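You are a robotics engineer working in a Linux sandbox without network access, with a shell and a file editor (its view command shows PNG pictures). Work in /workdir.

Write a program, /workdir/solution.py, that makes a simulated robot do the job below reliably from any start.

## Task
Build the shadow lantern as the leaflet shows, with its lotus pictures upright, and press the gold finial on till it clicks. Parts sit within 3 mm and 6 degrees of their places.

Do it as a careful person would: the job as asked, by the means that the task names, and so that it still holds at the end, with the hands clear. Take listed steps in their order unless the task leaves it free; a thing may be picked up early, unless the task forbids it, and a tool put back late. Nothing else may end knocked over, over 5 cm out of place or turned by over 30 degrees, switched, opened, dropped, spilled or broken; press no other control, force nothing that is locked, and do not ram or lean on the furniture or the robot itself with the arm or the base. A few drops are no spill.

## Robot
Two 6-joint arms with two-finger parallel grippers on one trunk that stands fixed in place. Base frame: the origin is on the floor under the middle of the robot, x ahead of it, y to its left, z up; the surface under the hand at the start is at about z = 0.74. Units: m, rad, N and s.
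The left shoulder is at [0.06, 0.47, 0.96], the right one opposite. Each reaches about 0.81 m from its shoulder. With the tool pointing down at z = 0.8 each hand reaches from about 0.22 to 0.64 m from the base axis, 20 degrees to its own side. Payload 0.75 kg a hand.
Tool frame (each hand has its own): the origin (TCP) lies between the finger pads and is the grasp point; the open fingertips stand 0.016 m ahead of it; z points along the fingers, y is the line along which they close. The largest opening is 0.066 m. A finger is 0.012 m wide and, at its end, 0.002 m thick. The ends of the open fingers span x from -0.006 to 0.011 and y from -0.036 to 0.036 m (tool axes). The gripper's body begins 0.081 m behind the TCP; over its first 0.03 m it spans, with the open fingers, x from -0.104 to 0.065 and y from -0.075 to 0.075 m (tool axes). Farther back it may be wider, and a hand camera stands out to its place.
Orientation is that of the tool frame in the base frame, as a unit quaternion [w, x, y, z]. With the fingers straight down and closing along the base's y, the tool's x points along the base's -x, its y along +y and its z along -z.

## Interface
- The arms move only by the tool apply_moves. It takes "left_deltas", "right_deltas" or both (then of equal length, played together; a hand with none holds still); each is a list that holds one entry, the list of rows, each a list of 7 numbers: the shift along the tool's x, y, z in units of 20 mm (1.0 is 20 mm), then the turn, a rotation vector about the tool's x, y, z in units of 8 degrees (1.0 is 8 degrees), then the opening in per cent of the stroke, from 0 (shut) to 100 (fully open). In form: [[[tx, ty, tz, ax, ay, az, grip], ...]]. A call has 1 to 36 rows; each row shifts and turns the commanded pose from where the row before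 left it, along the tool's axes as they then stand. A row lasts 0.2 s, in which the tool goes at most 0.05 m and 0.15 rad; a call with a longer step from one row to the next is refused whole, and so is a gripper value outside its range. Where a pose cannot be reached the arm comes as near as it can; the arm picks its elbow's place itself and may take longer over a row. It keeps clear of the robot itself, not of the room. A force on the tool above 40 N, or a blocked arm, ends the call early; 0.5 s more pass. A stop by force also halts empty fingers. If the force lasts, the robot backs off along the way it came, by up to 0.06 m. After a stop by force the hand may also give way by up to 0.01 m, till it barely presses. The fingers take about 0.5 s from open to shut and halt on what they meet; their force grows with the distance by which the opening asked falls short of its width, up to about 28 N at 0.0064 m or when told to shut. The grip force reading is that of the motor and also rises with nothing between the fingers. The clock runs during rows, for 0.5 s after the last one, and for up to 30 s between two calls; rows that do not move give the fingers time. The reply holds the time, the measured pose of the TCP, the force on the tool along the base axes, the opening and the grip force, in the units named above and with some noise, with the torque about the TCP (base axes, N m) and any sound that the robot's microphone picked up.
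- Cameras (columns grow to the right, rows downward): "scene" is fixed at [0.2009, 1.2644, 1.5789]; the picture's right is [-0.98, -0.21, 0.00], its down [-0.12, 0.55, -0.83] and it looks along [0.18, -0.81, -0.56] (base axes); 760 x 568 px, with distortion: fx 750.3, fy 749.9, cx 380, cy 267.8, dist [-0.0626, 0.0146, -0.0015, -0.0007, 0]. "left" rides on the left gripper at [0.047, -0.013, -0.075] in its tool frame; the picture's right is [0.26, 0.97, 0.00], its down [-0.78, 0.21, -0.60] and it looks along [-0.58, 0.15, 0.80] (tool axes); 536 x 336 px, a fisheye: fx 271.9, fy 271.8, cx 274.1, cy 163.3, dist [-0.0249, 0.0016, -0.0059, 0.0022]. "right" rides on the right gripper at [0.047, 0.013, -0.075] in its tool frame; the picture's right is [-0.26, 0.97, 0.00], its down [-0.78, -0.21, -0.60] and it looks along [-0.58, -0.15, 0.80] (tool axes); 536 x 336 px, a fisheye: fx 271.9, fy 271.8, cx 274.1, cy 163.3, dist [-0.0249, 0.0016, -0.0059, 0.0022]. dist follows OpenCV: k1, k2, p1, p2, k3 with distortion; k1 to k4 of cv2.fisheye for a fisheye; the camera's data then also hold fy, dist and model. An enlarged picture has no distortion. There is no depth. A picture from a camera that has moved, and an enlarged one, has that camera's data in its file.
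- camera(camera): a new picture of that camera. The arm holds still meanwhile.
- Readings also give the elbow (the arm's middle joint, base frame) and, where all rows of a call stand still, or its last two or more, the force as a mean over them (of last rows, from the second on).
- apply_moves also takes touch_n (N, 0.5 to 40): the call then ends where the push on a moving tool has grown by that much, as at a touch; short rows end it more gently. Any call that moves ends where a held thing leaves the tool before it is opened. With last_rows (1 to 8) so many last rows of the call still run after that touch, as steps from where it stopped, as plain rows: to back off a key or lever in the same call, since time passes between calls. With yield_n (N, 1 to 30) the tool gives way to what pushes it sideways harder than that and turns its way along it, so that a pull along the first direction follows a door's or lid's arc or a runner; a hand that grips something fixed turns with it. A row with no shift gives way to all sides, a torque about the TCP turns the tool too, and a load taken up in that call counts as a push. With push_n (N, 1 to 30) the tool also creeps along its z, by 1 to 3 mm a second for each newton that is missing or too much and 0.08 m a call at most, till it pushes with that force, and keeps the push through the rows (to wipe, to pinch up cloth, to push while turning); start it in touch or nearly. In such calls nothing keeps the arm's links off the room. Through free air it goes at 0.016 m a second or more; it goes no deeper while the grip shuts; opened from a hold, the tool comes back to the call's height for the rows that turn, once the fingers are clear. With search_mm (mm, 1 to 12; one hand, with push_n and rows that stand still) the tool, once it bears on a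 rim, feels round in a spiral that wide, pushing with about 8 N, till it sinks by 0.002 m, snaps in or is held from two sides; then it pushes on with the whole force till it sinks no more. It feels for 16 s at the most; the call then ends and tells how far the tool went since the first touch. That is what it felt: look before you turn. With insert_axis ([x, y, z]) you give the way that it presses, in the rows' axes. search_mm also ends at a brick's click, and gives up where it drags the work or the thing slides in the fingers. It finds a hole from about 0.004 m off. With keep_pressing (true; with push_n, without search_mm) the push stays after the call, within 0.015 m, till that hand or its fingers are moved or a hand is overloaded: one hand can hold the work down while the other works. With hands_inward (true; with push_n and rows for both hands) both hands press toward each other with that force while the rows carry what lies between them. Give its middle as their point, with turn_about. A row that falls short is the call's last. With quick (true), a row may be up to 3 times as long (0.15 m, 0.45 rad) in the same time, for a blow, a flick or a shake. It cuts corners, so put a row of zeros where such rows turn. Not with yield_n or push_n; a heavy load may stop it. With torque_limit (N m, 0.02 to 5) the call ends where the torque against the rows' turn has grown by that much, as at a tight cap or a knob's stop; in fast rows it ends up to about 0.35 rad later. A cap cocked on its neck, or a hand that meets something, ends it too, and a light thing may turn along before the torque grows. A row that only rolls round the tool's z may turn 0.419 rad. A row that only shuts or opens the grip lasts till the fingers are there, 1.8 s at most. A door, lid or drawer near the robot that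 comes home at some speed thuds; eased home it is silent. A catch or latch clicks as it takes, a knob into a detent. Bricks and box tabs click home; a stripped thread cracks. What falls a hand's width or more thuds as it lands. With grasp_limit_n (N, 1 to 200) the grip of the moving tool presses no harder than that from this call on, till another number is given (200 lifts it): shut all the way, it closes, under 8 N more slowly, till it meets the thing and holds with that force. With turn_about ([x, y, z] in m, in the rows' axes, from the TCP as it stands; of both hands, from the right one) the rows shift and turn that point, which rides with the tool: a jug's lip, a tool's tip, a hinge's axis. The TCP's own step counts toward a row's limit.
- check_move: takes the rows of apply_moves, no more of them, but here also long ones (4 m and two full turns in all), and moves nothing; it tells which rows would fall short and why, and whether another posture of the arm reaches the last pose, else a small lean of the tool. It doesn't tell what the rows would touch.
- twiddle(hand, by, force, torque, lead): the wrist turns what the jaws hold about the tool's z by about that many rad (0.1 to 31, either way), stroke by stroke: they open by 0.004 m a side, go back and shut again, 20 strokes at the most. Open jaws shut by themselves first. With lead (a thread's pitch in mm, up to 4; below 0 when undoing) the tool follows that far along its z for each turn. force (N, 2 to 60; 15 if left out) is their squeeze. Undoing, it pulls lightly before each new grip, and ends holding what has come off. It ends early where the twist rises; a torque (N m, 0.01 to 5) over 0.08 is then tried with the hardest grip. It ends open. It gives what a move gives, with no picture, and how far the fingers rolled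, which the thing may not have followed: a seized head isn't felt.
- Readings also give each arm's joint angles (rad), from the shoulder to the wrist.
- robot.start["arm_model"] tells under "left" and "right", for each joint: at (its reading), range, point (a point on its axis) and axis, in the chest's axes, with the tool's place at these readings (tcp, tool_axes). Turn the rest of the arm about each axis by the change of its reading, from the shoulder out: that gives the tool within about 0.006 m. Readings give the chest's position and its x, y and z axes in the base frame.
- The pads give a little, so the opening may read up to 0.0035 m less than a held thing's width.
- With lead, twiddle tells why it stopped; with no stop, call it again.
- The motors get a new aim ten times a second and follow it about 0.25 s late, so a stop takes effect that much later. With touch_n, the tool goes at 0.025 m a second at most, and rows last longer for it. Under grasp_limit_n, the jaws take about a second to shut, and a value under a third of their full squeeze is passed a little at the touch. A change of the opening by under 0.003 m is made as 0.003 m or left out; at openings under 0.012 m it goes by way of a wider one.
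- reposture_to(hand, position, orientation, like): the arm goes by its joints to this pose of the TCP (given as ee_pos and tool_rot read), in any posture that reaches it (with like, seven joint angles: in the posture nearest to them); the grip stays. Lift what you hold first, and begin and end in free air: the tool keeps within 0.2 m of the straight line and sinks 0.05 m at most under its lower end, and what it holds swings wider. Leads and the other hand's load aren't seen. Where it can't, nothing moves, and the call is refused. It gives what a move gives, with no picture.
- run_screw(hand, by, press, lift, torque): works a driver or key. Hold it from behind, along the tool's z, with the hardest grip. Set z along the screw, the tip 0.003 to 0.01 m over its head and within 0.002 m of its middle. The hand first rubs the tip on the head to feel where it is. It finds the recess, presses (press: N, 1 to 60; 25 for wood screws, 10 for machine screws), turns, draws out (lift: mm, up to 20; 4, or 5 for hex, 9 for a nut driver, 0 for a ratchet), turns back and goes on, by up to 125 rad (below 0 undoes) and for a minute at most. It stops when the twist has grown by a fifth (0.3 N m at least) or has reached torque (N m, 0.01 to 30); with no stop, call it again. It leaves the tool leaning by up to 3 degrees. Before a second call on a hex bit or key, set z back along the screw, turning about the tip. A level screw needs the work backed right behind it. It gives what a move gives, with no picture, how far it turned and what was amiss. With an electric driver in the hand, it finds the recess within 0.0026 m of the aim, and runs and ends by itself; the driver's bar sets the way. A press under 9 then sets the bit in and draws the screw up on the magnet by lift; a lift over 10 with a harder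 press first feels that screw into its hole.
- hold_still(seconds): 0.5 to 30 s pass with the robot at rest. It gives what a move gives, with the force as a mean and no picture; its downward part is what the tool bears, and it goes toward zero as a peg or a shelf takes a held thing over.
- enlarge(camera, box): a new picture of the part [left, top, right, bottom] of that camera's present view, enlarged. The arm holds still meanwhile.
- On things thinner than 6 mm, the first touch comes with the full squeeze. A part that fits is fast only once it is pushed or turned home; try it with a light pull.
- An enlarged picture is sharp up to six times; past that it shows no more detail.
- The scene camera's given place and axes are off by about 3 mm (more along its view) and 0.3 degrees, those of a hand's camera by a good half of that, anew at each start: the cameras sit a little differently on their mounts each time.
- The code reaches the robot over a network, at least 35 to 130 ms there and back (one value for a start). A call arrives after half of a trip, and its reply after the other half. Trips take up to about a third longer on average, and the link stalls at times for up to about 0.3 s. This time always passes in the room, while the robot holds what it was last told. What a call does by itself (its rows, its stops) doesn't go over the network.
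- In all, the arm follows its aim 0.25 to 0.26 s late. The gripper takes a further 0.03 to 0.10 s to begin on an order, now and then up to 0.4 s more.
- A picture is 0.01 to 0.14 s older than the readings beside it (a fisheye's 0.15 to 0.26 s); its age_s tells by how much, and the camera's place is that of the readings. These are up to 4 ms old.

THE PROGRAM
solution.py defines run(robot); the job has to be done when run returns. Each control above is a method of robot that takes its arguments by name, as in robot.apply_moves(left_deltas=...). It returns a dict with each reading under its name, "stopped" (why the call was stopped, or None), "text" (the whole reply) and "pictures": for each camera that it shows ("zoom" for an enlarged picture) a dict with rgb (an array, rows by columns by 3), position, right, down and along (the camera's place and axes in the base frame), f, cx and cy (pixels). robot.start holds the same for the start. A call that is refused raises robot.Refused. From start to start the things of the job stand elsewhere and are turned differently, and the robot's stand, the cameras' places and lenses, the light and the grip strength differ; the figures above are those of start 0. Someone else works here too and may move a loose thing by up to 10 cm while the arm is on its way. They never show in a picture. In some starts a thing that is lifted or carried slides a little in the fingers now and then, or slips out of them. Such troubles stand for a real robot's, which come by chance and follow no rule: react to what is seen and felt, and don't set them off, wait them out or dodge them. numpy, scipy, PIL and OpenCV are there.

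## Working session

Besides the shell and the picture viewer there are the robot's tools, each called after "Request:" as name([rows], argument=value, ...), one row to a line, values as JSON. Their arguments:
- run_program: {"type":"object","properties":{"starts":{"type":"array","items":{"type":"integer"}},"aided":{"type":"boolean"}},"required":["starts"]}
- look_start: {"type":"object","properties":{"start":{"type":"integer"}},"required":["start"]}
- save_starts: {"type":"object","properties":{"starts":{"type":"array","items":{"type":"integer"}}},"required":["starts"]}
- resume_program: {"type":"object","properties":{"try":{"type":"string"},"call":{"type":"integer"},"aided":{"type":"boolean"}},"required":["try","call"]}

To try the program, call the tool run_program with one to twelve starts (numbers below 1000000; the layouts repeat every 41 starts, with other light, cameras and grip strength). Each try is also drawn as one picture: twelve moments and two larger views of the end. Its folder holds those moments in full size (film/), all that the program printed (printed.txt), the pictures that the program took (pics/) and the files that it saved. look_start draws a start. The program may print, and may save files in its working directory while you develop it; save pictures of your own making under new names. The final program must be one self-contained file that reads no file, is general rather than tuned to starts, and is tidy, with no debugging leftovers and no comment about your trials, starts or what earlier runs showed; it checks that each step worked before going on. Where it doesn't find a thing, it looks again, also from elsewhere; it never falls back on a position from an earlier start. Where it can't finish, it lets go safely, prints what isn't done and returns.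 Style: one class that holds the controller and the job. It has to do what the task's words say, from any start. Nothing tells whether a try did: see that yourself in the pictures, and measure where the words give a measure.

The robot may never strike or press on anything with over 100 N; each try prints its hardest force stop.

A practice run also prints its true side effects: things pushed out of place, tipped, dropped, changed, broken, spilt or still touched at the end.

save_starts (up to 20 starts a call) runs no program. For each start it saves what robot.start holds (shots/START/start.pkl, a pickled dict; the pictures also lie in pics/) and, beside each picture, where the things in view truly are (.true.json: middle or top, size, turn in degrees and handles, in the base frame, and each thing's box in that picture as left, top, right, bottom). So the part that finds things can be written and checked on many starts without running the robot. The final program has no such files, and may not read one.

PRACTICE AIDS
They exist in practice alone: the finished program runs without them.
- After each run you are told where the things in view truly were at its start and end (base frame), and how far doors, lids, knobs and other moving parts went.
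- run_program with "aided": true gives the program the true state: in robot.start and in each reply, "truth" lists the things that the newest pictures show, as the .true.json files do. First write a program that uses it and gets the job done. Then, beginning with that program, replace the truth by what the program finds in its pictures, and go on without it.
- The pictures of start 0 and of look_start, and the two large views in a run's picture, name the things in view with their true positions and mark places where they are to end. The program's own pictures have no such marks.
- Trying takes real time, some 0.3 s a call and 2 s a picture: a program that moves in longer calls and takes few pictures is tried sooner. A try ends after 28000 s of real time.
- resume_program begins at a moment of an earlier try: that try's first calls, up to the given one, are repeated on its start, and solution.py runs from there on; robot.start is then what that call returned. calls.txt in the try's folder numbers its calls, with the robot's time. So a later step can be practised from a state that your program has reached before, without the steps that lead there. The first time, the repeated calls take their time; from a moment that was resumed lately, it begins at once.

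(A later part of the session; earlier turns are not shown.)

View /workdir/tmp/m.png

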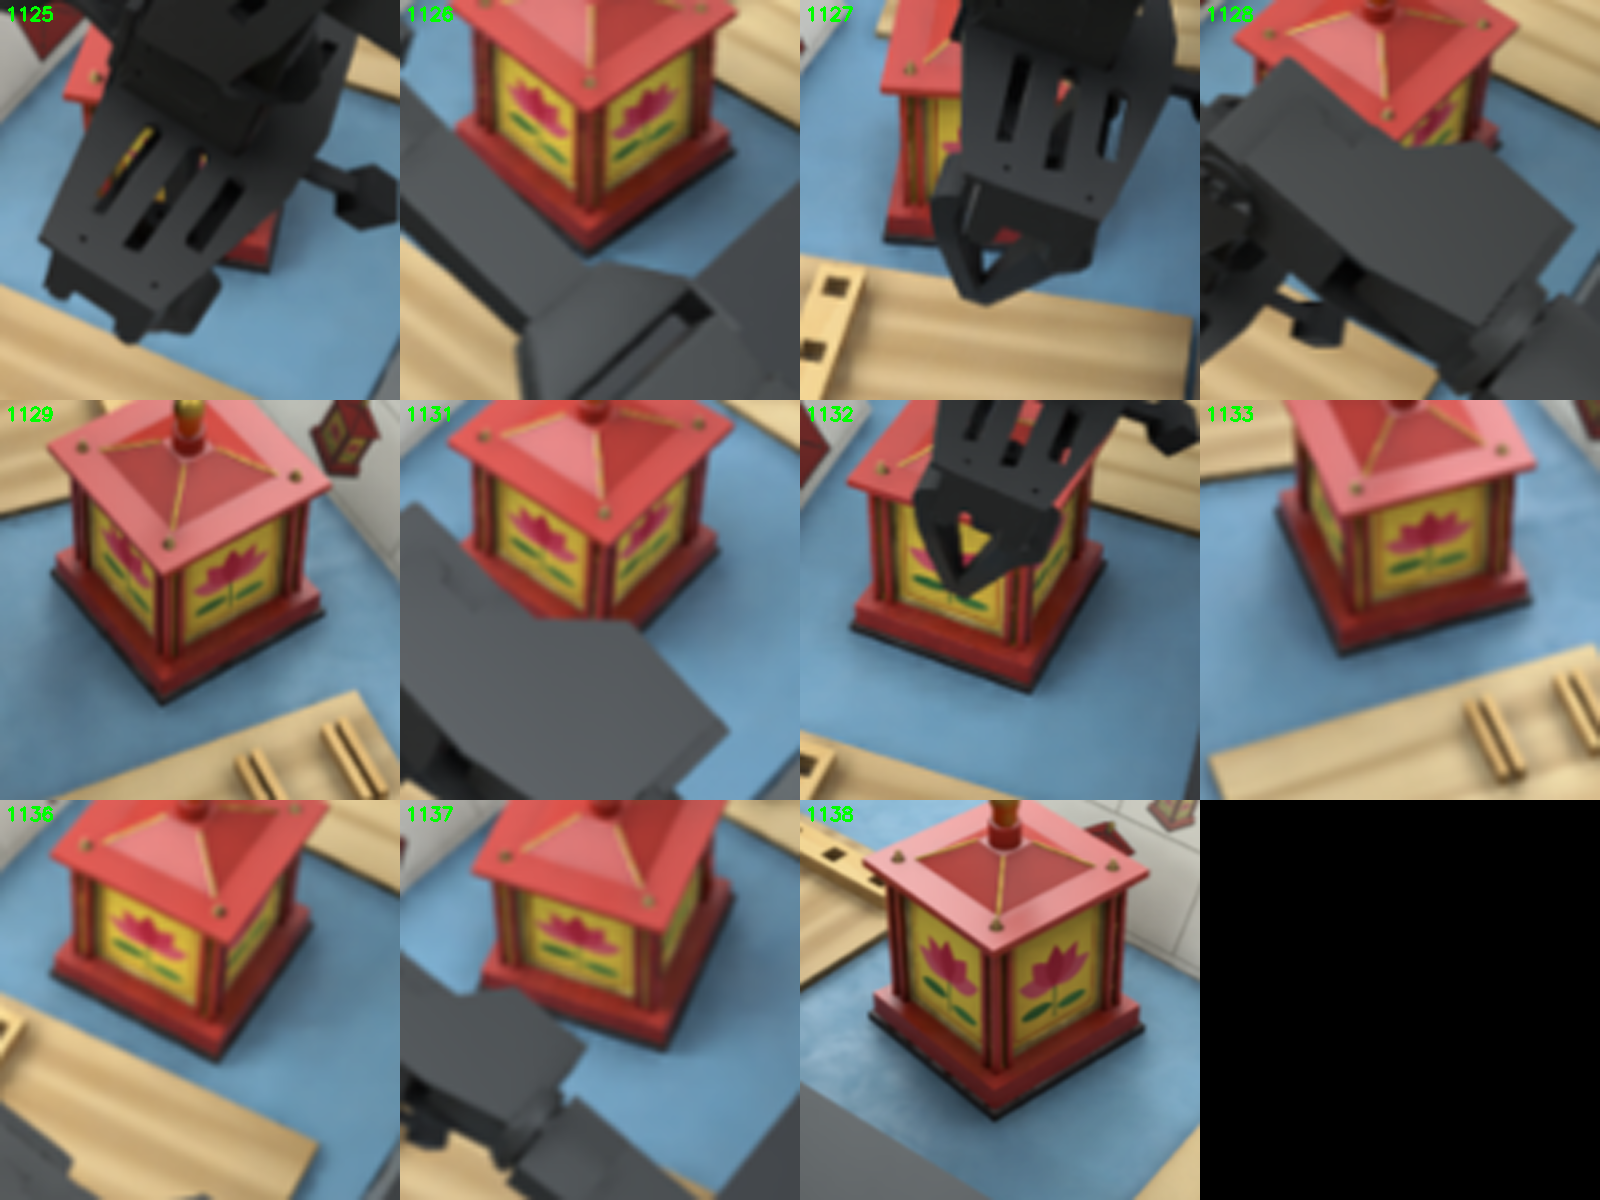

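```bash
cd /workdir/tmp; python3 ends3.py 062 1125,.454,.118 1127,.35,.032 1128,.399,.076
```

```text
(no output)
```

View /workdir/tmp/m.png

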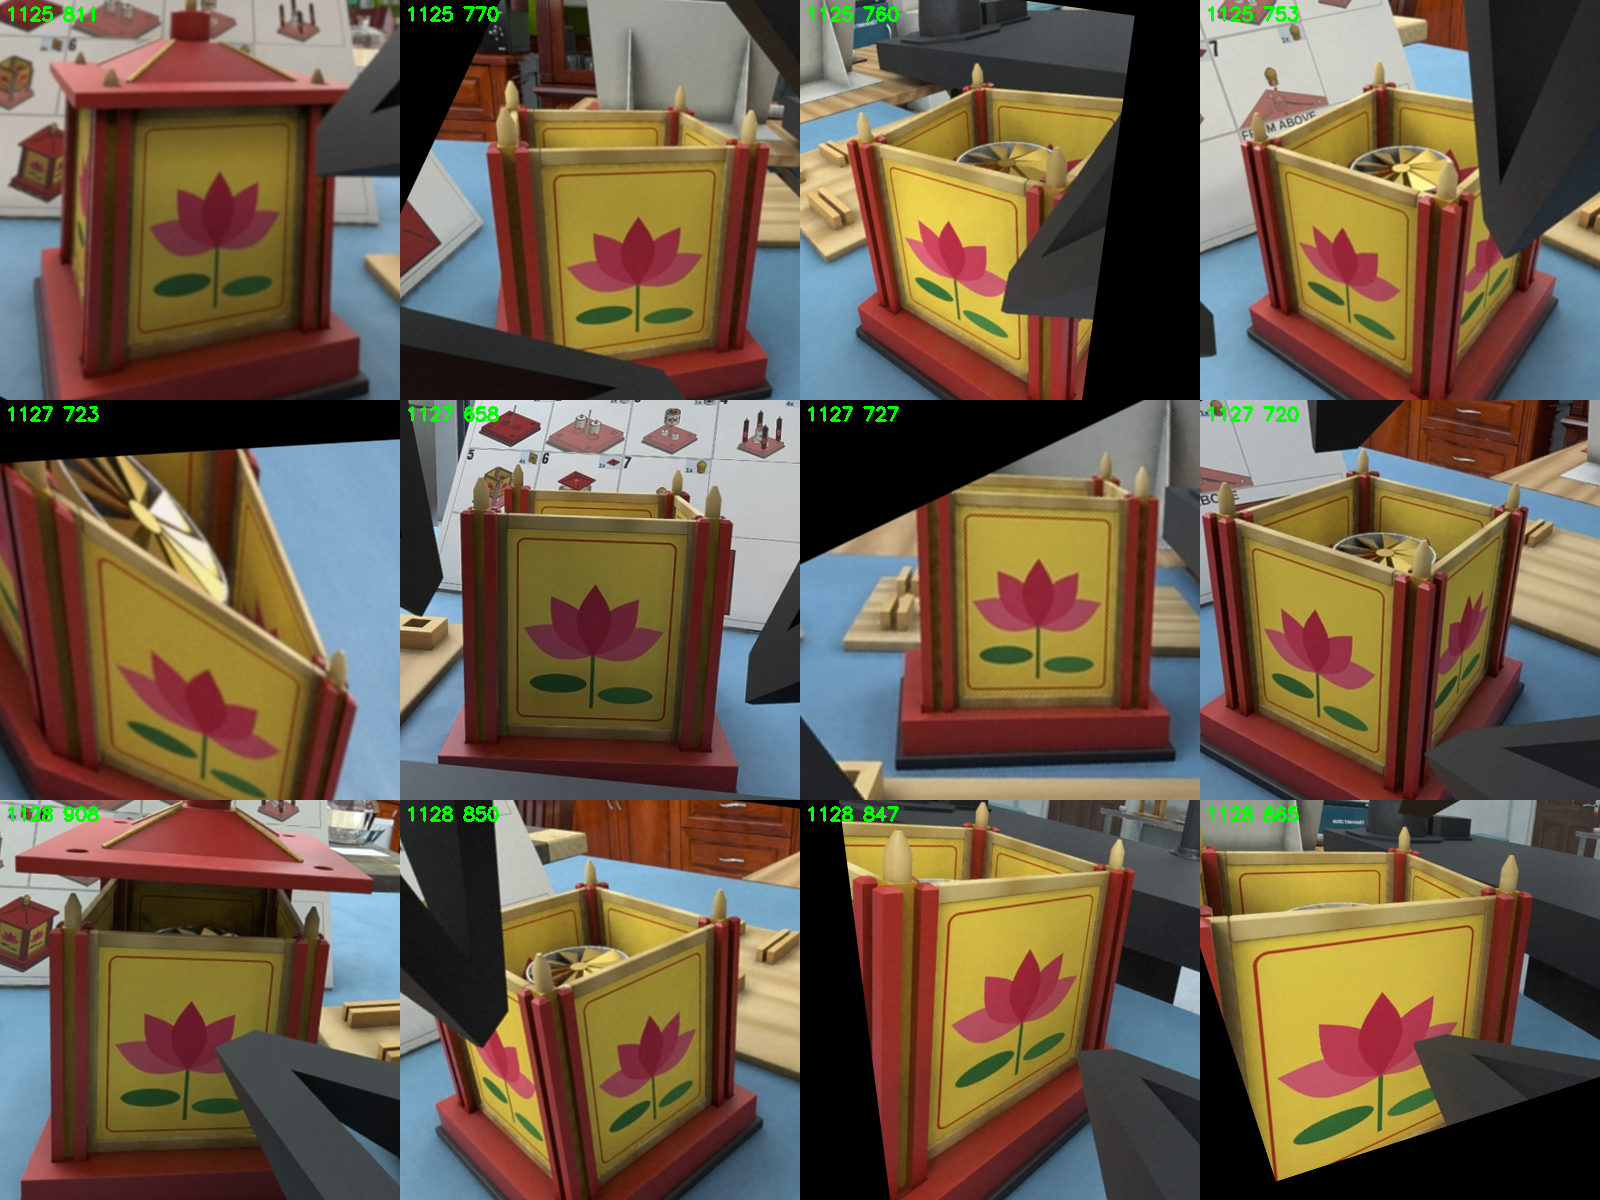

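```bash
cd /workdir; grep -n "def turn_over_if_wrong" -A24 src/*.py | cut -d- -f3- ; grep -n "^PANEL\b\|^PANEL =" -A4 src/a_geometry.py; sed -n 1,62p src/b_vision.py; sed -n 305,325p src/d_motion.py; grep -n "def leaning" -A6 src/*.py; cat dev/hooks.py; cat tmp/solution_hooks.py
```

```text
src/c_kinds.py:140:def turn_over_if_wrong(views, part, scene):
    """Turns the model of a part over if the views show its signs on the other side; tells whether it did."""
    pivot = shift(*part.shape.solids[0].centre)
    over = pivot @ turn(X, np.pi) @ inverse(pivot)
    now, turned = (sum(evidence(view, part, world(part, view) @ change, scene) for view in views)
                   for change in (np.eye(4), over))
    wrong = turned > now + 0.15 and apply(world(part) @ over, part.shape.corners)[:, Z].min() > TABLE - 0.01
    if wrong:
        part.pose = part.pose @ over
    return wrong


def resting(shape, rotation, x, y, floor):
    """The pose in which a shape, so turned, has its middle over a point and just touches the floor."""
    pose = shift(*(np.array([x, y, 0]) - apply(rotation, shape.centre)[0])) @ rotation
    corners = apply(pose, shape.corners)
    return shift(z=(floor(corners) - corners[:, Z]).max()) @ pose


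def stances(tilts, period=360, step=30):
    """Rotations by which a part may lie: tilts of its axis and turns about the vertical, in degrees."""
    return [turn(Z, yaw * DEGREE) @ turn(X, tilt * DEGREE)
            for tilt in tilts for yaw in (range(0, period, step) if tilt % 180 or period < 360 else [0])]


177:PANEL = model(solid(block(100.5, 3.6, 0, 118.3), WOOD),
178-              marks=[[(side * x, side * 1.8, z) for x, z in ((43.2, 7), (-43.2, 7), (-43.2, 111.3), (43.2, 111.3))]
179-                     for side in (-1, 1)])
180-ROOF = model(solid(block(148, 148, 0, 6), RED), solid(square((92, 6), (26, 30)), RED),
181-             solid(lathe((11.5, 30), (11.5, 44)), RED),


# Vision: models are sought by their outlines and then fitted to the edges in the pictures.

def colour_maps(image):
    """How much each pixel looks like each of the colours; gold turns greenish where it mirrors something blue."""
    hue, saturation, value = np.moveaxis(cv2.cvtColor(image, cv2.COLOR_RGB2HSV), -1, 0)
    hue = (hue + 90) % 360 - 90
    lit = ramp(value, 0.06, 0.14)
    warm = ramp(hue, 16, 26) * ramp(hue, 80, 65) * lit
    greenish = ramp(hue, 55, 70) * ramp(hue, 170, 150) * ramp(saturation, 0.15, 0.3) * lit
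    return [ramp(hue, -45, -30) * ramp(hue, 24, 14) * ramp(saturation, 0.18, 0.3) * lit,
            warm * ramp(saturation, 0.12, 0.22),
            ramp(saturation - 0.08 * warm, 0.28, 0.15) * ramp(value, 0.2, 0.35),
            np.maximum(warm * ramp(saturation, 0.38, 0.58), greenish),
            ramp(value, 0.4, 0.25) * ramp(saturation * value, 0.12, 0.07)]


def white_balance(image):
    """Gains that take the colour cast out of a hand camera's pictures. It is read from the grey fingers, which fill
    much of the lower half and, being dark, show it more strongly than other things."""
    pixels = image[len(image) // 2:].reshape(-1, 3).astype(float)
    dark = pixels[(pixels.min(1) > 12) & (pixels.max(1) < 110)]
    return np.median(dark / dark.mean(1, keepdims=True), axis=0) ** -0.65


def make_view(name, picture, gains, pose, blockers, hands):
    image = cv2.GaussianBlur(np.minimum(picture["rgb"] * gains + 0.5, 255).astype(np.uint8, "C"), (0, 0), 0.7)
    colours = [np.uint8(255 * shares) for shares in colour_maps(np.float32(image) / 255)]
    return Record(name=name, pose=pose, parent=None, image=image, colours=colours, blockers=blockers, hands=hands,
                  focal=picture["f"], centre=np.array([picture["cx"], picture["cy"]]))


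def project(view, points):
    """Pixels and depths of points."""
    local = (points - view.pose[:3, 3]) @ view.pose[:3, :3]
    depth = np.maximum(local[..., 2], MM)
    return view.focal * local[..., :2] / depth[..., None] + view.centre, depth


def in_picture(view, pixels):
    return np.all((pixels > 4) & (pixels < np.array(view.image.shape[1::-1]) - 5), axis=-1)


def read(image, pixels):
    """The values of an image at some pixels, from 0 to 1."""
    return np.float32(cv2.remap(image, np.float32(pixels), None, cv2.INTER_LINEAR, None, cv2.BORDER_REPLICATE)) / 255


def edge_points(view, thing, scene, count=200):
    """Points on the edges of a thing that the view should show, with their outward normals in the picture."""
    shape, pose = thing.shape, world(thing, view)
    itself, others = body(thing.name, shape, pose), [other for other in scene if other is not thing]
    eye = apply(inverse(pose), view.pose[:3, 3])[0]
    rays = eye - shape.edges[:, 0]
    facing = np.einsum("nkj,nj->nk", shape.edges[:, 2:4], rays / length(rays)[:, None])
    contour = ((facing[:, 0] > 0) != (facing[:, 1] > 0)) & ~shape.rims
    sharp = (shape.edges[:, 2] * shape.edges[:, 3]).sum(1) < 0.6
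    drawn = np.flatnonzero(contour | ((facing.min(1) > 0.1) & (sharp | shape.rims)))
    ends = project(view, apply(pose, shape.edges[drawn, :2]))[0]
    spans = np.append(0, np.cumsum(np.minimum(length(ends[:, 0] - ends[:, 1]), 1500)))
    step = np.clip(spans[-1] / count, 2.5, 2000 / count)
    def locate(self, views, things, poses, radius, slack, tries=2):
        """Seeks the first of the things within a radius of some poses and fits it; returns how well the views agree.
        A held thing is sought in the plane of the pads, any other on the level and at the heights of its slack."""
        step = max(radius / 10, 1.5 * MM)
        shifts = disc(radius, step)
        if things[0].parent in self.arms:
            shifts = shifts[:, [X, Z, Y]]
        else:
            levels = int(slack[Z] / (2 * step))
            shifts = np.vstack([shifts + [0, 0, 2 * step * level] for level in range(-levels, levels + 1)])
        scene = self.things + [thing for thing in things if thing not in self.things]
        found, results = seek(views, things, scene, poses, shifts, max(step, 2.5 * MM)), []
        starts = [(poses[0], 1.5 * MM, 0.1)] + [(pose, 2.5 * step + MM, 0) for pose in found[:tries]]
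        for things[0].pose, reach, bonus in starts:
            copies = [Record(**vars(view)) for view in views]
            free = [(things[0], slack)] + [(view, spread(0.7, 0.7, 0.15, 0.15)) for view in copies if len(views) > 1]
            fit(copies, things, free, scene, np.geomspace(reach, 0.8 * MM, 5))
            results.append((agreement(copies, things, scene), bonus, things[0].pose))
        score, _, things[0].pose = max(results, key=lambda result: result[0] + result[1])
        return score

src/c_kinds.py:21:def leaning(pose):
src/c_kinds.py-22-    """A pose, and others that lean a little to each side."""
src/c_kinds.py-23-    return [nudged(pose, [0, 0, 0, x * DEGREE, y * DEGREE, 0]) for x, y in ((0, 0), (2, 0), (-2, 0), (0, 2), (0, -2))]
src/c_kinds.py-24-
src/c_kinds.py-25-
src/c_kinds.py-26-def around(centre, radius):
src/c_kinds.py-27-    """Points that mark out a level square."""
"""Development logging, wrapped round lantern.py without changing it."""
import functools, pickle, time, traceback, os
import numpy as np, cv2
import lantern as L
from lantern import world
np.set_printoptions(precision=1,suppress=True,linewidth=220)
LOG=open('log.txt' if '/runs/' in os.getcwd() else '/workdir/tmp/log.txt','a',buffering=1); T0=time.time(); DEPTH=[0]; STATE={'calls':0,'views':0,'robot_s':0}
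def log(*a): print('%5.0f #%-3d'%(time.time()-T0,STATE['calls'])+' '*DEPTH[0],*a,file=LOG)
def brief(x):
    if isinstance(x,L.Record): return getattr(x,'name','rec')
    if isinstance(x,np.ndarray):
        if x.shape==(4,4): return 'T%s'%np.round(x[:3,3]*1e3,1)
        return str(np.round(x,2).tolist()) if x.size<=6 else 'a%s'%(x.shape,)
    if isinstance(x,(list,tuple)): return '['+','.join(map(brief,x))+']' if len(x)<5 else 'list%d'%len(x)
    if isinstance(x,dict): return 'dict'
    if isinstance(x,float): return '%.3g'%x
    return str(x)[:40]
def wrap(name,after=None,enter=False):
    f=getattr(L.LanternBuilder,name,None)
    if f is None: return
    @functools.wraps(f)
    def g(self,*a,**k):
        t=time.process_time()
        if enter: log('>',name,*map(brief,a))
        DEPTH[0]+=1
        try: r=f(self,*a,**k)
        except Exception as e:
            DEPTH[0]-=1; log('!',name,type(e).__name__,e); raise
        DEPTH[0]-=1
        extra=after(self,r,*a,**k) if after else ''
        if extra is not None: log(name,*([] if enter else map(brief,a[:2])),'->',brief(r),extra,'cpu %.1f'%(time.process_time()-t) if time.process_time()-t>.5 else '')
        return r
    setattr(L.LanternBuilder,name,g)
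SEEN={}
KNOWN=__import__('re').compile(r'(clock|(left|right)_[\w ]+|(left|right) joints allow.*|chest \w+|stops so far): ')
def watch(truth):
    for t in truth:
        if t['name']=='lantern base' or 'board' in t['name'] or 'leaflet' in t['name']:
            c=np.array(t['centre']); p=SEEN.setdefault(t['name'],(c,t['yaw']))
            if np.abs(c-p[0]).max()>.0035 or abs(t['yaw']-p[1])>2.5: log('MOVED',t['name'],(c-p[0])*1e3,t['yaw']-p[1]); SEEN[t['name']]=(c,t['yaw'])
class Spy:
    def __init__(s,robot): s.robot=robot; s.start=robot.start; s.Refused=robot.Refused; s.truth=robot.start.get('truth')
    def __getattr__(s,n):
        def f(**k):
            t=time.time(); r=getattr(s.robot,n)(**k); STATE['calls']+=1; STATE['robot_s']+=time.time()-t
            s.clock=r.get('clock',getattr(s,'clock',0))
            if r.get('truth'): s.truth=r['truth']; watch(r['truth'])
            if n=='enlarge': s.picture=r['pictures']['zoom']; s.box=k['box']
            odd=[l for l in r['text'].split('\n') if not KNOWN.match(l)]
            if n not in('enlarge','camera') and (odd or r['stopped']): log('TEXT',n,r['stopped'],' | '.join(odd)[:600])
            return r
        return f
def light(t): return (t.name,L.world(t),None if t.parent is None else t.parent.name)
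def after_snap(self,v,arm,*a):
    i=STATE['views']; STATE['views']+=1; v.name='v%d'%i; p=self.robot.picture
    os.makedirs('v',exist_ok=True); cv2.imwrite('v/%03d.png'%i,p['rgb'][...,::-1])
    pickle.dump(dict(f=p['f'],cx=p['cx'],cy=p['cy'],pose=v.pose,arm=arm.name,call=STATE['calls'],truth=self.robot.truth,things=[light(t) for t in self.things],
        arms={a.name:dict(joints=a.joints,width=a.width,offsets=a.offsets,mount=a.mount,footing=a.footing) for a in self.arms}),open('v/%03d.pkl'%i,'wb'))
    return 'f %.0f'%p['f']
def after_follow(self,r,arm,path,*a,**k):
    MOVES.append((arm.name,arm.aim,arm.joints-arm.offsets,arm.rising,arm.offsets,np.array(path)[-6:],arm.load and arm.load.name,np.array(self.reply[arm.name+'_contact_force'])))
    e=L.difference(arm.pose,L.forward(arm,arm.wish))*1e3
    return 'dq %s e %s w %.1f F %s'%((arm.joints-arm.wish)*1e3*(2*arm.rising-1),e[:3],arm.width*1e3,np.array(self.reply[arm.name+'_contact_force']))+' '+''.join('-+'[i] for i in arm.rising)
MOVES=[]
def after_adjust(self,r,s):
    pickle.dump((s,[a.given.mount for a in self.arms],self.base.pose,self.robot.start.get('truth')),open('sight.pkl','wb'))
    return 'base %s yaw %.1f '%(self.base.pose[:3,3]*1e3,np.degrees(np.arctan2(*self.base.pose[[1,0],0])))+' '.join('%s %s %s'%(a.offsets*1e3,L.difference(a.mount,a.given.mount)*1e3,L.difference(a.footing,a.given.footing)*1e3) for a in self.arms)
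def after_calibrate(self,r):
    b=[t for t in self.robot.truth or [] if t['name']=='lantern base']
    save(self)
    return 'TRUE %s'%[(t['centre'],t['yaw']) for t in b]
wrap('enlarge',after_snap); wrap('follow',after_follow); wrap('adjust',after_adjust); wrap('calibrate',after_calibrate,True)
wrap('synchronise',lambda s,r,a:'aim-read %s'%((a.aim-a.joints+a.offsets)*1e3))
wrap('route',lambda s,r,*a,**k:None if r and len(r)==1 else '')
for n in('vantage','locate'): wrap(n)
wrap('overview',lambda s,r:'',True)
def pose_text(T): return '%s ax%s%s'%(np.round(T[:3,3]*1e3,1),np.round(np.degrees(T[:2,2]),1),' DOWN' if T[2,2]<-.3 else '')
def true_text(self,part):
    c=L.middle(part); ts=[t for t in self.robot.truth or [] if part.name[:-2] in t['name'] and 'board' not in t['name']]
    if not ts: return ''
    t=min(ts,key=lambda t:L.length(t['centre']-c)); return 'mine-true %s tilt %d'%((c-t['centre'])*1e3,t['tilt'])
def seated_text(self,part):
    T=self.robot.truth or []; b=[t for t in T if t['name']=='lantern base']; c=L.middle(part); ts=[t for t in T if part.name[:-2] in t['name'] and 'board' not in t['name']]
    if not b or not ts: return ''
    t=min(ts,key=lambda t:L.length(t['centre']-c)); return 'TRUEREL%s'%((np.array(t['centre'])-[*b[0]['centre'][:2],.74])@L.turn(2,np.radians(b[0]['yaw']))[:3,:3]*1e3)
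def overlay(v,things,scene):
    im=v.image[...,::-1].copy()
    for e in L.matches([v],things,scene,L.MM):
        ok=(e.weights>.3)&(np.abs(e.offsets)<np.maximum(1,.4*L.MM*e.scale))
        for p,o,t in zip(e.pixels,ok,e.telling): cv2.circle(im,tuple(np.round(p*8).astype(int).tolist()),8,((0,255,0) if o else (255,0,255)) if t else ((255,255,0) if o else (128,0,128)),-1,cv2.LINE_AA,3)
    return im
_agree=L.agreement
def agreement(views,things,scene):
    if not views: return _agree(views,things,scene)
    r=_agree(views,things,scene); who=__import__('sys')._getframe(1).f_code.co_name
    if who not in('locate','find_board'): log(' agree',things[0].name,'%.2f'%r,[v.name for v in views])
    if who!='find_board':
        os.makedirs('o',exist_ok=True); key=(views[-1].name,things[0].name,who)
        if r>BEST.get(key,-1):
            BEST[key]=r; cv2.imwrite('o/%s_%s_%s.jpg'%(views[-1].name,things[0].name.replace(' ',''),who),np.hstack([overlay(v,things,scene) for v in views[:4]]))
    return r
BEST={}; L.agreement=agreement
def way_text(s,w,*a): return 'cost %.1f %s %s tool z %s'%(w.cost,w.arm.name,'hand' if w.seat is None else w.seat.name,np.round(w.tool[:3,2],2).tolist())
wrap('plan',way_text)
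wrap('examine',lambda s,r,part,*a:pose_text(world(part))+' '+true_text(s,part))
wrap('relocate',lambda s,r,t:pose_text(t.pose)+' yaw %.1f'%np.degrees(np.arctan2(*t.pose[[1,0],0]))); wrap('gather_sightings')
wrap('find_board',lambda s,r,v,k,*a:str([(t.name,pose_text(t.pose)) for t in s.things if t.name==k+' board'])); wrap('find_leaflet',lambda s,r,*a:s.things[-1].name+pose_text(s.things[-1].pose)); wrap('still_there'); wrap('lower'); wrap('will_be_hemmed_in'); wrap('is_screened'); wrap('pick_options',lambda s,r,*a:'%d holds %s'%(len(r.holds),r.costs.min((1,2))) if r.costs.min()>2 or len(r.holds)>100 else None)
wrap('grip',lambda s,r,arm,part:'w %.1f '%(arm.width*1e3)+pose_text(part.pose))
wrap('release',lambda s,r,arm:'w %.1f '%(arm.width*1e3))
def after_sight(s,r,arm,seat,*a):
    t='inhand '+pose_text(arm.load.pose)
    if seat: t+=' rel '+pose_text(L.inverse(L.world(seat))@L.world(arm.load))+' base '+pose_text(s.base.pose)[:20]+' yaw %.2f'%np.degrees(np.arctan2(*s.base.pose[[1,0],0]))
    return t+' '+true_text(s,arm.load)
wrap('sight_load',after_sight)
wrap('wiggle',lambda s,r,arm:'push %.1f'%arm.push); wrap('settle',lambda s,r,arm,tool,tol,point=np.zeros(3),*a:'miss %s'%((L.apply(arm.pose,point)-L.apply(tool,point)).mean(0)*1e3))
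wrap('check_seat',lambda s,r,part,seat:'%s %s'%(seated_text(s,part),true_text(s,part)))
for n in('pick','place','hand_over','press','recover','draw_board','put_aside','search'): wrap(n,lambda *a:None,True)
wrap('take_stock',lambda s,r:save(s) or '',True); wrap('install',lambda s,r,seat:save(s) or '',True)
wrap('inspect_posts',lambda *a:'',True)
_start=int(os.getcwd().split('start')[-1].split('_')[0]) if '/runs/' in os.getcwd() else 0
DROPS={2:['tea light 1','post 2'],3:['drum 1','finial 1'],4:['roof 1','post 4'],5:['panel 2'],6:['roof 1']}.get(_start//41,[])
_follow=L.LanternBuilder.follow
def follow(self,arm,path,*a,**k):
    if arm.load and arm.load.name in DROPS and len(path)>6 and __import__('sys')._getframe(1).f_code.co_name=='travel':
        DROPS.remove(arm.load.name); n=np.random.default_rng(_start+len(DROPS)).integers(1,len(path))
        if _start//41==6: n=max(1,int(len(path)*(0.12+0.07*(_start%12))))
        _follow(self,arm,path[:n],0); log('DROP',arm.load.name,n,len(path),L.middle(arm.load)*1e3)
        self.robot.apply_moves(**{arm.name+'_deltas':[[[0]*6+[100]]*4+[[0]*6+[0]]*4]}); path=path[n:n+1]
    return _follow(self,arm,path,*a,**k)
L.LanternBuilder.follow=follow
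_print=print
L.print=lambda *a:(log('PRINT',*a),_print(*a))
def run(robot,job=None):
    if TUMBLES: job=tumble_job
    import glob
    spy=Spy(robot); clock=robot.start['clock']; go=job or L.LanternBuilder.run
    if clock>0:
        f=min(sorted(glob.glob('/workdir/runs/*_start%s/ck/*_*.pkl'%os.getcwd().split('start')[-1]))[::-1],key=lambda f:abs(float(f.split('_')[-1][:-4])-clock)); log('clock',clock); b=restore(f,spy); log('resumed',f); go=job or resumed
    else: b=L.LanternBuilder(spy)
    try: go(b)
    except Exception: log(traceback.format_exc()); print(traceback.format_exc()[-300:])
    pickle.dump(MOVES,open('moves.pkl','wb'))
    log('END',STATE,'cpu %.0f'%time.process_time(),'rss',__import__('resource').getrusage(0).ru_maxrss//1000)
def resumed(b):
    if any(p not in b.things and p.pose is None for p in b.parts): b.take_stock()
    b.build()
    b.withdraw()

# checkpoints
def shared():
    m={}
    for k,v in vars(L).items():
        if isinstance(v,L.Record): m[k]=v
        elif isinstance(v,list) and v and isinstance(v[0],L.Record): m.update({'%s/%d'%(k,i):x for i,x in enumerate(v)})
        elif k=='KINDS': m.update({'K/'+n:x for n,x in v.items()})
    return m
def save(b,label=''):
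    ids={id(v):k for k,v in shared().items()}
    class P(pickle.Pickler):
        def persistent_id(s,o): return ids.get(id(o))
    os.makedirs('ck',exist_ok=True)
    d={k:v for k,v in vars(b).items() if k not in('robot','reply')}; d['reply']={k:v for k,v in b.reply.items() if k!='pictures'}
    P(open('ck/%d_%.1f.pkl'%(STATE['calls'],b.robot.clock),'wb')).dump((d,dict(STATE),b.robot.truth)); log('CHECKPOINT',label)
def restore(f,robot):
    m=shared()
    class U(pickle.Unpickler):
        def persistent_load(s,k): return m[k]
    d,st,tr=U(open(f,'rb')).load(); b=L.LanternBuilder.__new__(L.LanternBuilder); b.__dict__.update(d); b.robot=robot
    b.attempts=[]; b.reply=robot.start; b.note(robot.start)
    for a in b.arms: b.synchronise(a)
    STATE.update(st); robot.truth=tr
    return b

# forced tumbles (starts with start//41 in 7,8): the part is let go tilted, then has to be recovered
class Enough(Exception): pass
TUMBLES={'drum 1':3,'roof 1':3} if _start//41==7 else {'roof 1':4} if _start//41==8 else {}
HOMES={}
_place=L.LanternBuilder.place
def place(self,arm,way):
    part=arm.load
    if way.seat.parent is None or part.name not in TUMBLES: return _place(self,arm,way)
    log('READY',part.name,TUMBLES[part.name])
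    if not TUMBLES[part.name]:
        if part.name=='roof 1': raise Enough()
        return _place(self,arm,way)
    TUMBLES[part.name]-=1; rng=np.random.default_rng([_start,TUMBLES[part.name]]); c=HOMES[part.name]; e=self.base.pose[:2,3]; roof=part.name=='roof 1'
    self.park(self.other(arm)); keep,self.keep_out=self.keep_out,[]
    for _ in range(3000):
        x,y=c+rng.uniform(0,1)*(e-c)+rng.normal(0,.04,2); tilt=rng.uniform(88,115) if roof else rng.uniform(100,150)
        P=L.shift(x,y,rng.uniform(.85,.9))@L.turn(2,rng.uniform(0,7))@L.turn(0,np.radians(tilt))@L.turn(2,rng.integers(4)*np.pi/2 if roof else rng.uniform(0,7))
        q=L.solve(arm,P@L.inverse(part.pose))
        if not np.isfinite(L.strain(q)) or x<.27: continue
        low=L.shift(z=.79-P[2,3])@P
        if L.clearance(part.shape,low[None],[t for t in self.things if t is not part and t.shape is not L.BOARD],.05)[0]<.03: continue
        if self.room(arm,q[None])[0]>.02 and self.travel(arm,q,2): break
    self.keep_out=keep; log('DROP',part.name,L.middle(part)*1e3,'tilt %.0f'%tilt)
    self.robot.apply_moves(**{arm.name+'_deltas':[[[0]*6+[100]]*5+[[0]*6+[0]]*12]})
    self.follow(arm,[],pause=2)
    raise RuntimeError('it was not dropped')
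L.LanternBuilder.place=place
wrap('recover',lambda s,r:save(s,'recovered') or None)
_turn=L.turn_over_if_wrong
def turn_over(views,part,scene):
    if part.kind.signs:
        pv=L.shift(*part.shape.solids[0].centre); over=pv@L.turn(0,np.pi)@L.inverse(pv)
        log(' sign',part.name,[[round(float(L.evidence(v,part,world(part,v)@c,scene)),2) for v in views] for c in(np.eye(4),over)],[v.name for v in views])
    r=_turn(views,part,scene)
    if r: log(' TURNED',part.name)
    return r
L.turn_over_if_wrong=turn_over
def tumble_job(b):
    try:
        if not b.things:
            for a in b.arms: b.synchronise(a)
            b.calibrate(); b.take_stock()
        for seat in b.seats[2],b.seats[-2]:
            part=[p for p in b.parts if p.kind is seat.kind][0]; HOMES[part.name]=L.middle(part)[:2]
            if part.name not in TUMBLES or seat.part: continue
            for k in range(2):
                before=TUMBLES[part.name]
                try: b.install(seat); break
                except LookupError as e:
                    L.print('GAVE UP',e)
                    if TUMBLES[part.name]==before or before-TUMBLES[part.name]==1: break
            if any(a.load for a in b.arms): b.withdraw()
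    except Enough: L.print('ENOUGH')
    b.withdraw()

# forced wedges (start//41 in 25,26): each panel's first insertion aims one edge beside its groove; forced long board draw
if _start//41 in (25,26):
    WEDGED=set(); _place2=L.LanternBuilder.place; _settle=L.LanternBuilder.settle; _lower=L.LanternBuilder.lower; SKEW=[None]
    def skewed(arm,tool): return tool if SKEW[0] is None else SKEW[0]@tool
    def place2(self,arm,way):
        part=arm.load
        if part.shape is L.PANEL and part.name not in WEDGED:
            WEDGED.add(part.name); rng=np.random.default_rng([_start,len(WEDGED)]); e=rng.choice([-.05,.05]); off=rng.choice([-1,1])*rng.uniform(2.2,3.6)
            P=world(way.seat)@L.shift(x=e); SKEW[0]=P@L.turn(2,off/100)@L.inverse(P); log('SKEW',part.name,e,'%.1f'%off)
        try: return _place2(self,arm,way)
        finally: SKEW[0]=None
    def settle2(self,arm,tool,*a): return _settle(self,arm,skewed(arm,tool),*a)
    def lower2(self,arm,tool,step):
        r=_lower(self,arm,skewed(arm,tool),step)
        if not r or step>.01: SKEW[0]=None
        return r
    L.LanternBuilder.place=place2; L.LanternBuilder.settle=settle2; L.LanternBuilder.lower=lower2
    _scr=L.LanternBuilder.is_screened
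    def scr(self,part,board,stretch,bearable):
        if part.shape is L.DRUM and stretch>.015 and bearable>3:
            others=[t for t in self.things if not L.rides_on(t,board)]+[L.PLATFORM]
            g=L.clearance(L.BOARD,np.array([board.pose,board.pose@L.shift(y=-stretch)]),others,.015)
            if g[1]>g[0]-.003 and L.length((L.middle(part)-L.middle(board))[:2])>.0 and self.floor(L.middle(part)[None])[0]==L.TABLE: log('FORCED DRAW'); return True
        return _scr(self,part,board,stretch,bearable)
    L.LanternBuilder.is_screened=scr
_check=L.LanternBuilder.check_seat; _locate=L.LanternBuilder.locate
def locate2(self,views,things,poses,radius,slack,tries=2):
    if things[0].shape is L.PANEL and radius==.006 and views:
        out=[]
        for p in poses: out.append(round(float(_locate.__wrapped__(self,views,things,[p],.002,slack,0)),2))
        log('HEIGHTS',out)
    return _locate(self,views,things,poses,radius,slack,tries)
L.LanternBuilder.locate=locate2
import sys; sys.path.insert(0,'/workdir/dev')
import hooks
def run(robot): hooks.run(robot)
```

```bash
cd /workdir; cat src/f_plan.py; cat tmp/off.py; sed -n 1,28p src/d_motion.py
```

```text
    # Planning. Costs are infinite where a thing cannot be done.

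    def hold_costs(self, arm, part, pose, tools, mouth=0.0, extra=()):
        """The cost of holding a part that is at a pose with the tool at each of some poses, reached from above.
        Poses like those of attempts that have just failed cost more."""
        flat = tools.reshape(-1, 4, 4)
        lifts = np.outer([0, 0.1, 0.4, 1], headroom(flat, part.shape, pose, mouth))
        postures = solve(arm, np.vstack([shift(z=lifts) @ flat, above(flat, 0.85 * lifts[2:])]))
        costs = strain(postures).max(0) + np.ptp(postures[..., 3], axis=0) ** 2 + 0.4 * (1 + flat[:, Z, Z])
        costs += 5 * np.abs(flat[:, Z, Y])
        costs[(costs > 8) | (np.abs(flat[:, Z, Y]) > 0.92)] = np.inf
        usable = np.isfinite(costs)
        _, fore, tool = links(arm, postures[:, usable].reshape(-1, 6))
        thickness = span(part.kind, inverse(pose) @ flat[0])
        hand, obstacles = gripper(thickness, opening(thickness, 3)), [*self.obstacles(part), *extra]
        gaps = np.minimum(clearance(hand, tool, obstacles, 0.012), clearance(FOREARM, fore, obstacles) - 0.015)
        gaps = np.minimum(gaps.reshape(6, -1).min(0), leeway(arm, hand, postures[0, usable]) + 2 * MM)
        costs[usable] += np.where(gaps > MM, 3 * ramp(gaps, 0.012, 0) ** 3, np.inf)
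        for attempt in self.attempts:
            costs += 1.5 * ramp(length(difference(flat, attempt) * [10, 10, 10, 1, 1, 1]), 0.6, 0.2)
        return costs.reshape(tools.shape[:-2])

    def widest(self, arm, part, tool):
        """The opening that leaves the most slack round a part without coming too near to anything else."""
        widths = [opening(span(part.kind, inverse(world(part)) @ tool), slack) for slack in (8, 7, 6, 5, 4, 3)]
        gaps = [min(clearance(fingers(width, width), tool[None], self.obstacles(part), 3 * MM),
                    leeway(arm, fingers(width, width), solve(arm, tool[None]))) for width in widths]
        return widths[np.argmax(np.round(gaps, 4))]

    def seating(self, arm, part, holds, seat):
        """For each hold, the least cost of putting the part on a seat, and the pose of the tool as it lets go."""
        drops = np.array(part.kind.drops) * MM
        poses = shift(z=drops) @ world(seat)
        tools = (poses[:, None] @ part.kind.turns)[:, :, None] @ holds
        costs = np.vstack([self.hold_costs(arm, part, poses[k], tools[k], seat.mouth - drop) + 0.4 * k
                           for k, drop in enumerate(drops)])
        return costs.min(0), np.concatenate(tools)[costs.argmin(0), range(len(holds))]

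    def via_hand(self, giver, part, holds, costs, seat):
        """The best way to pass a part to the other hand in the air, if need be only for that hand to pass it on."""
        taker, kind = self.other(giver), part.kind
        ends = np.minimum(self.seating(taker, part, kind.grasps, seat)[0], 20 if kind.slender else 8)
        takes = (kind.turns[:, None] @ kind.grasps).reshape(-1, 4, 4)
        backs = shift(z=np.array([0, -0.025, -0.05]))
        approaches = takes @ backs[:, None]
        taking = strain(solve(taker, MEETINGS[:, None, None] @ approaches)).max(1) + np.tile(ends, len(kind.turns))
        obstacles = LOOSE_THINGS + self.obstacles(part)
        taking[clearance(part.shape, MEETINGS, obstacles) < 0.025] = np.inf
        hand, ways = gripper(kind.thickness, opening(kind.thickness, 8)), []
        for k in [k for k in np.argsort(costs)[:25] if np.isfinite(costs[k])]:
            gaps = clearance(hand, approaches.reshape(-1, 4, 4), [body("giver", hand, holds[k])]).reshape(3, -1).min(0)
            giving = strain(solve(giver, MEETINGS[:, None] @ holds[k] @ backs)).max(1)
            totals = costs[k] + giving[:, None] + taking + np.where(gaps > 0.01, -30 * gaps, np.inf)
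            ways += [(totals[m].min(), k, m, totals[m].argmin()) for m in np.argsort(totals.min(1))[:10]]
        for cost, k, m, t in [way for way in sorted(ways)[:60] if np.isfinite(way[0])]:
            _, fore, tool = links(giver, solve(giver, MEETINGS[[m]] @ holds[k]))
            _, other_fore, other_tool = links(taker, solve(taker, MEETINGS[[m]] @ takes[t]))
            gaps = [clearance(hand, tool, obstacles + [body("taker", FOREARM, other_fore[0])]),
                    clearance(hand, other_tool, obstacles + [body("giver", FOREARM, fore[0])]),
                    clearance(FOREARM, np.vstack([fore, other_fore]), obstacles)]
            if np.hstack(gaps).min() > 0.025:
                return Record(cost=cost + 2, arm=giver, hold=k, seat=None, tool=tool[0], take=takes[t])
        return Record(cost=np.inf)

    def free_spots(self, part, tilts):
        """Poses in which a part can rest at these tilts on a flat, free piece of the table or of a board. The table
        is known to reach as near to the robot as the boards did at first."""
        edge = min(apply(board.found, BOARD.corners)[:, X].min() for board in self.things if board.shape is BOARD)
        places = product(np.arange(max(edge + 0.025, 0.26), 0.56, 0.04), np.arange(-0.3, 0.42, 0.04))
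        poses = np.array([resting(part.shape, rotation, x, y, self.floor) for x, y in places
                          if np.ptp(self.floor(around([x, y, 0], min(part.shape.radius, 0.05)))) == 0
                          for rotation in stances(tilts)]).reshape(-1, 4, 4)
        others = [thing for thing in self.things if thing is not part and thing.shape is not BOARD]
        gaps = clearance(part.shape, poses, others, 0.04)
        return poses[gaps > (0.035 if (gaps > 0.035).sum() > 5 else 0.015)]

    def via_table(self, giver, part, holds, costs, seat):
        """The best way to put a part down on the table and take it anew. It may be laid on its side if it is small or
        is held from its lower end."""
        kind, may_lie = part.kind, part.shape.radius < 0.03 or (part.shape is DRUM and holds[:, Z, Z].max() > -0.1)
        spots = self.free_spots(part, (0, 90) if may_lie else [0])
        later = [] if seat.ready else [body("lantern", LANTERN, self.base.pose)]

        def rough(arm, grasps, costs):
            usable = np.isfinite(costs)
            tools = spots[:, None, None] @ (kind.turns[::2, None] @ grasps[usable])
            slopes = 1 + tools[..., Z, Z] + 20 * ramp(tools[..., Z, Z], -0.6, 0)
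            return (strain(solve(arm, tools)) + slopes + costs[usable]).min((1, 2), initial=np.inf)

        ends = [(arm, self.seating(arm, part, kind.grasps, seat)[0]) for arm in self.arms]
        guesses = rough(giver, holds, costs) + np.min([rough(arm, kind.grasps, end) for arm, end in ends], axis=0)
        guesses += 3 * ramp(clearance(part.shape, spots, later, 0.12), 0.12, 0.05)
        ways = [Record(cost=np.inf)]
        while len(ways) < (9 if min(way.cost for way in ways) < np.inf else 40) and np.isfinite(guesses).any():
            spot = spots[guesses.argmin()]
            guesses[(length((spots - spot)[:, :3, 3]) < 0.06) & (length((spots - spot)[:, :3, Z]) < 0.7)] = np.inf
            stand = Record(name="stand", pose=spot, parent=None, mouth=0.0)
            firsts, tools = self.seating(giver, part, holds, stand)
            retakes = spot @ kind.turns[:, None] @ kind.grasps
            second = min((self.hold_costs(arm, part, spot, retakes, 0, later) + end).min() for arm, end in ends)
            k = (costs + firsts).argmin()
            ways.append(Record(cost=costs[k] + firsts[k] + second + 2, arm=giver, hold=k, seat=stand, tool=tools[k]))
        return min(ways, key=lambda way: way.cost)

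    def plan(self, part, seat, starts):
        """The best way to a seat from some starts, each an arm with holds on the part and their costs."""
        ways = [Record(cost=np.inf)]
        for arm, holds, costs in starts if seat.ready else ():
            ends, tools = self.seating(arm, part, holds, seat)
            k = (costs + ends).argmin()
            ways.append(Record(cost=costs[k] + ends[k], arm=arm, hold=k, seat=seat, tool=tools[k]))
        starts = [start for start in starts if np.isfinite(start[2]).any()]
        relays = [(self.via_hand, 4.5)] if part.kind.slender else [(self.via_table, 4.5), (self.via_hand, 100)]
        for relay, too_dear in relays[:1 + seat.ready]:
            if min(way.cost for way in ways) > too_dear:
                ways += [relay(arm, part, holds, costs, seat) for arm, holds, costs in starts]
        best = min(ways, key=lambda way: way.cost)
        if not np.isfinite(best.cost):
            raise RuntimeError(f"there is no way to bring the {part.name} to its place")
        return best

    def way_out(self, part):
        """How far a part has to rise to be clear of all that stands close round it."""
        rises = np.arange(0, 0.15, 0.01)
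        gaps = clearance(part.shape, shift(z=rises) @ world(part), self.obstacles(part))
        return rises[gaps < 4 * MM].max(initial=0)

    def pick_options(self, part, extra=()):
        """The holds on a resting part, the poses of the tool for them, and what they cost with each arm."""
        options = []
        for holds in part.kind.grasps, *part.kind.makeshifts:
            tools = (world(part) @ part.kind.turns)[:, None] @ holds
            costs = np.array([self.hold_costs(arm, part, world(part), tools, self.way_out(part), extra)
                              for arm in self.arms])
            options.insert(0, Record(holds=holds, tools=tools, costs=costs))
            if costs.min() < 2.5:
                break
        return min(options, key=lambda option: option.costs.min())

    def plan_pick(self, part, seat):
        """The arm and the pose of its tool with which to pick up a part."""
        options = self.pick_options(part)
        starts = [(arm, options.holds, costs.min(0)) for arm, costs in zip(self.arms, options.costs)]
        way = self.plan(part, seat, starts)
        return way.arm, options.tools[options.costs[self.arms.index(way.arm), :, way.hold].argmin(), way.hold]

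    def will_be_hemmed_in(self, part):
        """Whether the finished lantern would make it much harder to pick up a part."""
        now, later = (self.pick_options(part, extra).costs.min()
                      for extra in ([], [body("lantern", LANTERN, self.base.pose)]))
        return later > max(now + 0.5, 2)

    def is_screened(self, part, board, stretch, bearable):
        """Whether it costs more than is bearable to get at a part, but much less if a board were nearer by a stretch
        that is free."""
        now, before = self.pick_options(part).costs.min(), board.pose
        if now < bearable or stretch < 0.015:
            return False
        others = [thing for thing in self.things if not rides_on(thing, board)] + [PLATFORM]
        board.pose = before @ shift(y=-stretch)
        later = self.pick_options(part).costs.min()
        gaps = clearance(BOARD, np.array([before, board.pose]), others, 0.015)
        board.pose = before
        return later < now - 1 and gaps[1] > gaps[0] - 3 * MM
import sys,glob,pickle,time; sys.path.insert(0,'/workdir/dev')
from lantern import *
import lantern as L
np.set_printoptions(precision=1,suppress=True,linewidth=220)
ST=pickle.load(open('/workdir/shots/0/start.pkl','rb'))
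WB=[1]
def load(d,i,b):
    m=pickle.load(open('%s/v/%03d.pkl'%(d,i),'rb')); rgb=cv2.imread('%s/v/%03d.png'%(d,i))[...,::-1]
    for a in b.arms:
        a.__dict__.update(m['arms'][a.name]); a.pose=forward(a,a.joints); a.wish=a.joints
    arm=b.arms[m['arm']=='right']; f='%s/pics/000_%s.png'%(d,arm.name); arm.gains=white_balance(cv2.imread(f)[...,::-1])**WB[0] if glob.glob(f) else 1.0
    b.robot=Record(enlarge=lambda **k:{'pictures':{'zoom':dict(m,rgb=rgb)}})
    v=b.enlarge(arm,0,0,1); v.pose=m['pose']; v.name='v%d'%i; v.meta=m; return v
def builder(): return LanternBuilder(Record(start=ST))
def truth(d):
    t=pickle.load(open(d+'/sight.pkl','rb')); b=[x for x in t[3] if x['name']=='lantern base'][0]
    Bt=shift(*b['centre'][:2],TABLE)@turn(Z,np.radians(b['yaw'])); M=t[2]@inverse(Bt)
    if M[0,0]<0: M=t[2]@turn(Z,np.pi)@inverse(Bt)
    out=[dict(x,at=apply(M,np.array(x['centre']))[0]) for x in t[3]]
    return t[2],out
def overlay(v,things,scene,reach=MM,scale=1):
    im=cv2.resize(v.image[...,::-1].copy(),None,fx=scale,fy=scale,interpolation=cv2.INTER_CUBIC)
    for e in matches([v],things,scene,reach):
        ok=(e.weights>.3)&(np.abs(e.offsets)<np.maximum(1,.4*MM*e.scale))
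        for p,o,t in zip(e.pixels,ok,e.telling): cv2.circle(im,tuple(np.round(((p+.5)*scale-.5)*8).astype(int).tolist()),8,((0,255,0) if o else (255,0,255)) if t else ((255,255,0) if o else (128,0,128)),-1,cv2.LINE_AA,3)
    return im
def grid(ims,cols,out='/workdir/tmp/m.png',size=None):
    if size: ims=[cv2.resize(i,(size,size),interpolation=cv2.INTER_AREA) for i in ims]
    ims=ims+[ims[0]*0]*(-len(ims)%cols); cv2.imwrite(out,np.vstack([np.hstack(ims[i:i+cols]) for i in range(0,len(ims),cols)]))

SHAPES={'base':BASE,'leaflet':LEAFLET,'post board':BOARD,'panel board':BOARD,'post rack':POST_RACK,'panel rack':PANEL_RACK}
def scene_of(b,v):
    """rebuilds b.things as they were at view v"""
    P={p.name:p for p in b.parts}; P['base']=b.base; b.things=[]
    for n,T,par in v.meta['things']:
        t=P.get(n) or body(n,SHAPES[n]); t.pose=T; t.parent=None; b.things.append(t)
    P.update({t.name:t for t in b.things}); P.update({a.name:a for a in b.arms})
    for n,T,par in v.meta['things']:
        if par: attach(P[n],P[par])
    return P
def true_of(v,part):
    ts=[t for t in v.meta['truth'] or [] if part.name[:-2] in t['name'] and 'board' not in t['name']]
    return min(ts,key=lambda t:length(t['centre']-middle(part))) if ts else None


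class LanternBuilder:
    """Controls both arms and builds the lantern."""

    def __init__(self, robot):
        self.robot = robot
        self.random = np.random.default_rng(0)
        self.arms = [make_arm(name, robot.start) for name in ("left", "right")]
        self.things = []
        self.keep_out = UNSURVEYED
        self.base = body("base", BASE)
        self.parts = [Record(name=f"{name} {k + 1}", kind=kind, shape=kind.shape, pose=None, parent=None)
                      for (name, kind), count in zip(KINDS.items(), (2, 1, 4, 4, 1, 1)) for k in range(count)]
        self.seats = [*[make_seat("tea light", self.base, x, 0, 7.5, 0, 20) for x in (-27, 27)],
                      make_seat("drum", self.base, 0, 0, 66, 0, 52),
                      *[make_seat("post", self.base, x, y, 7.5, 0, 20) for x, y in CORNERS],
                      *[make_seat("panel", self.base, 0, y, 27.3, 0, 135) for y in (-55, 55)],
                      *[make_seat("panel", self.base, x, 0, 27.3, 90, 135) for x in (-55, 55)],
                      make_seat("roof", self.base, 0, 0, 147.5, 0, 15),
                      make_seat("finial", self.base, 0, 0, 191.5, 0, 9)]
        self.seats[-1].ready = False
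        self.clicked = False
        self.attempts = []
        self.note(robot.start)

    # Moving the arms.
```

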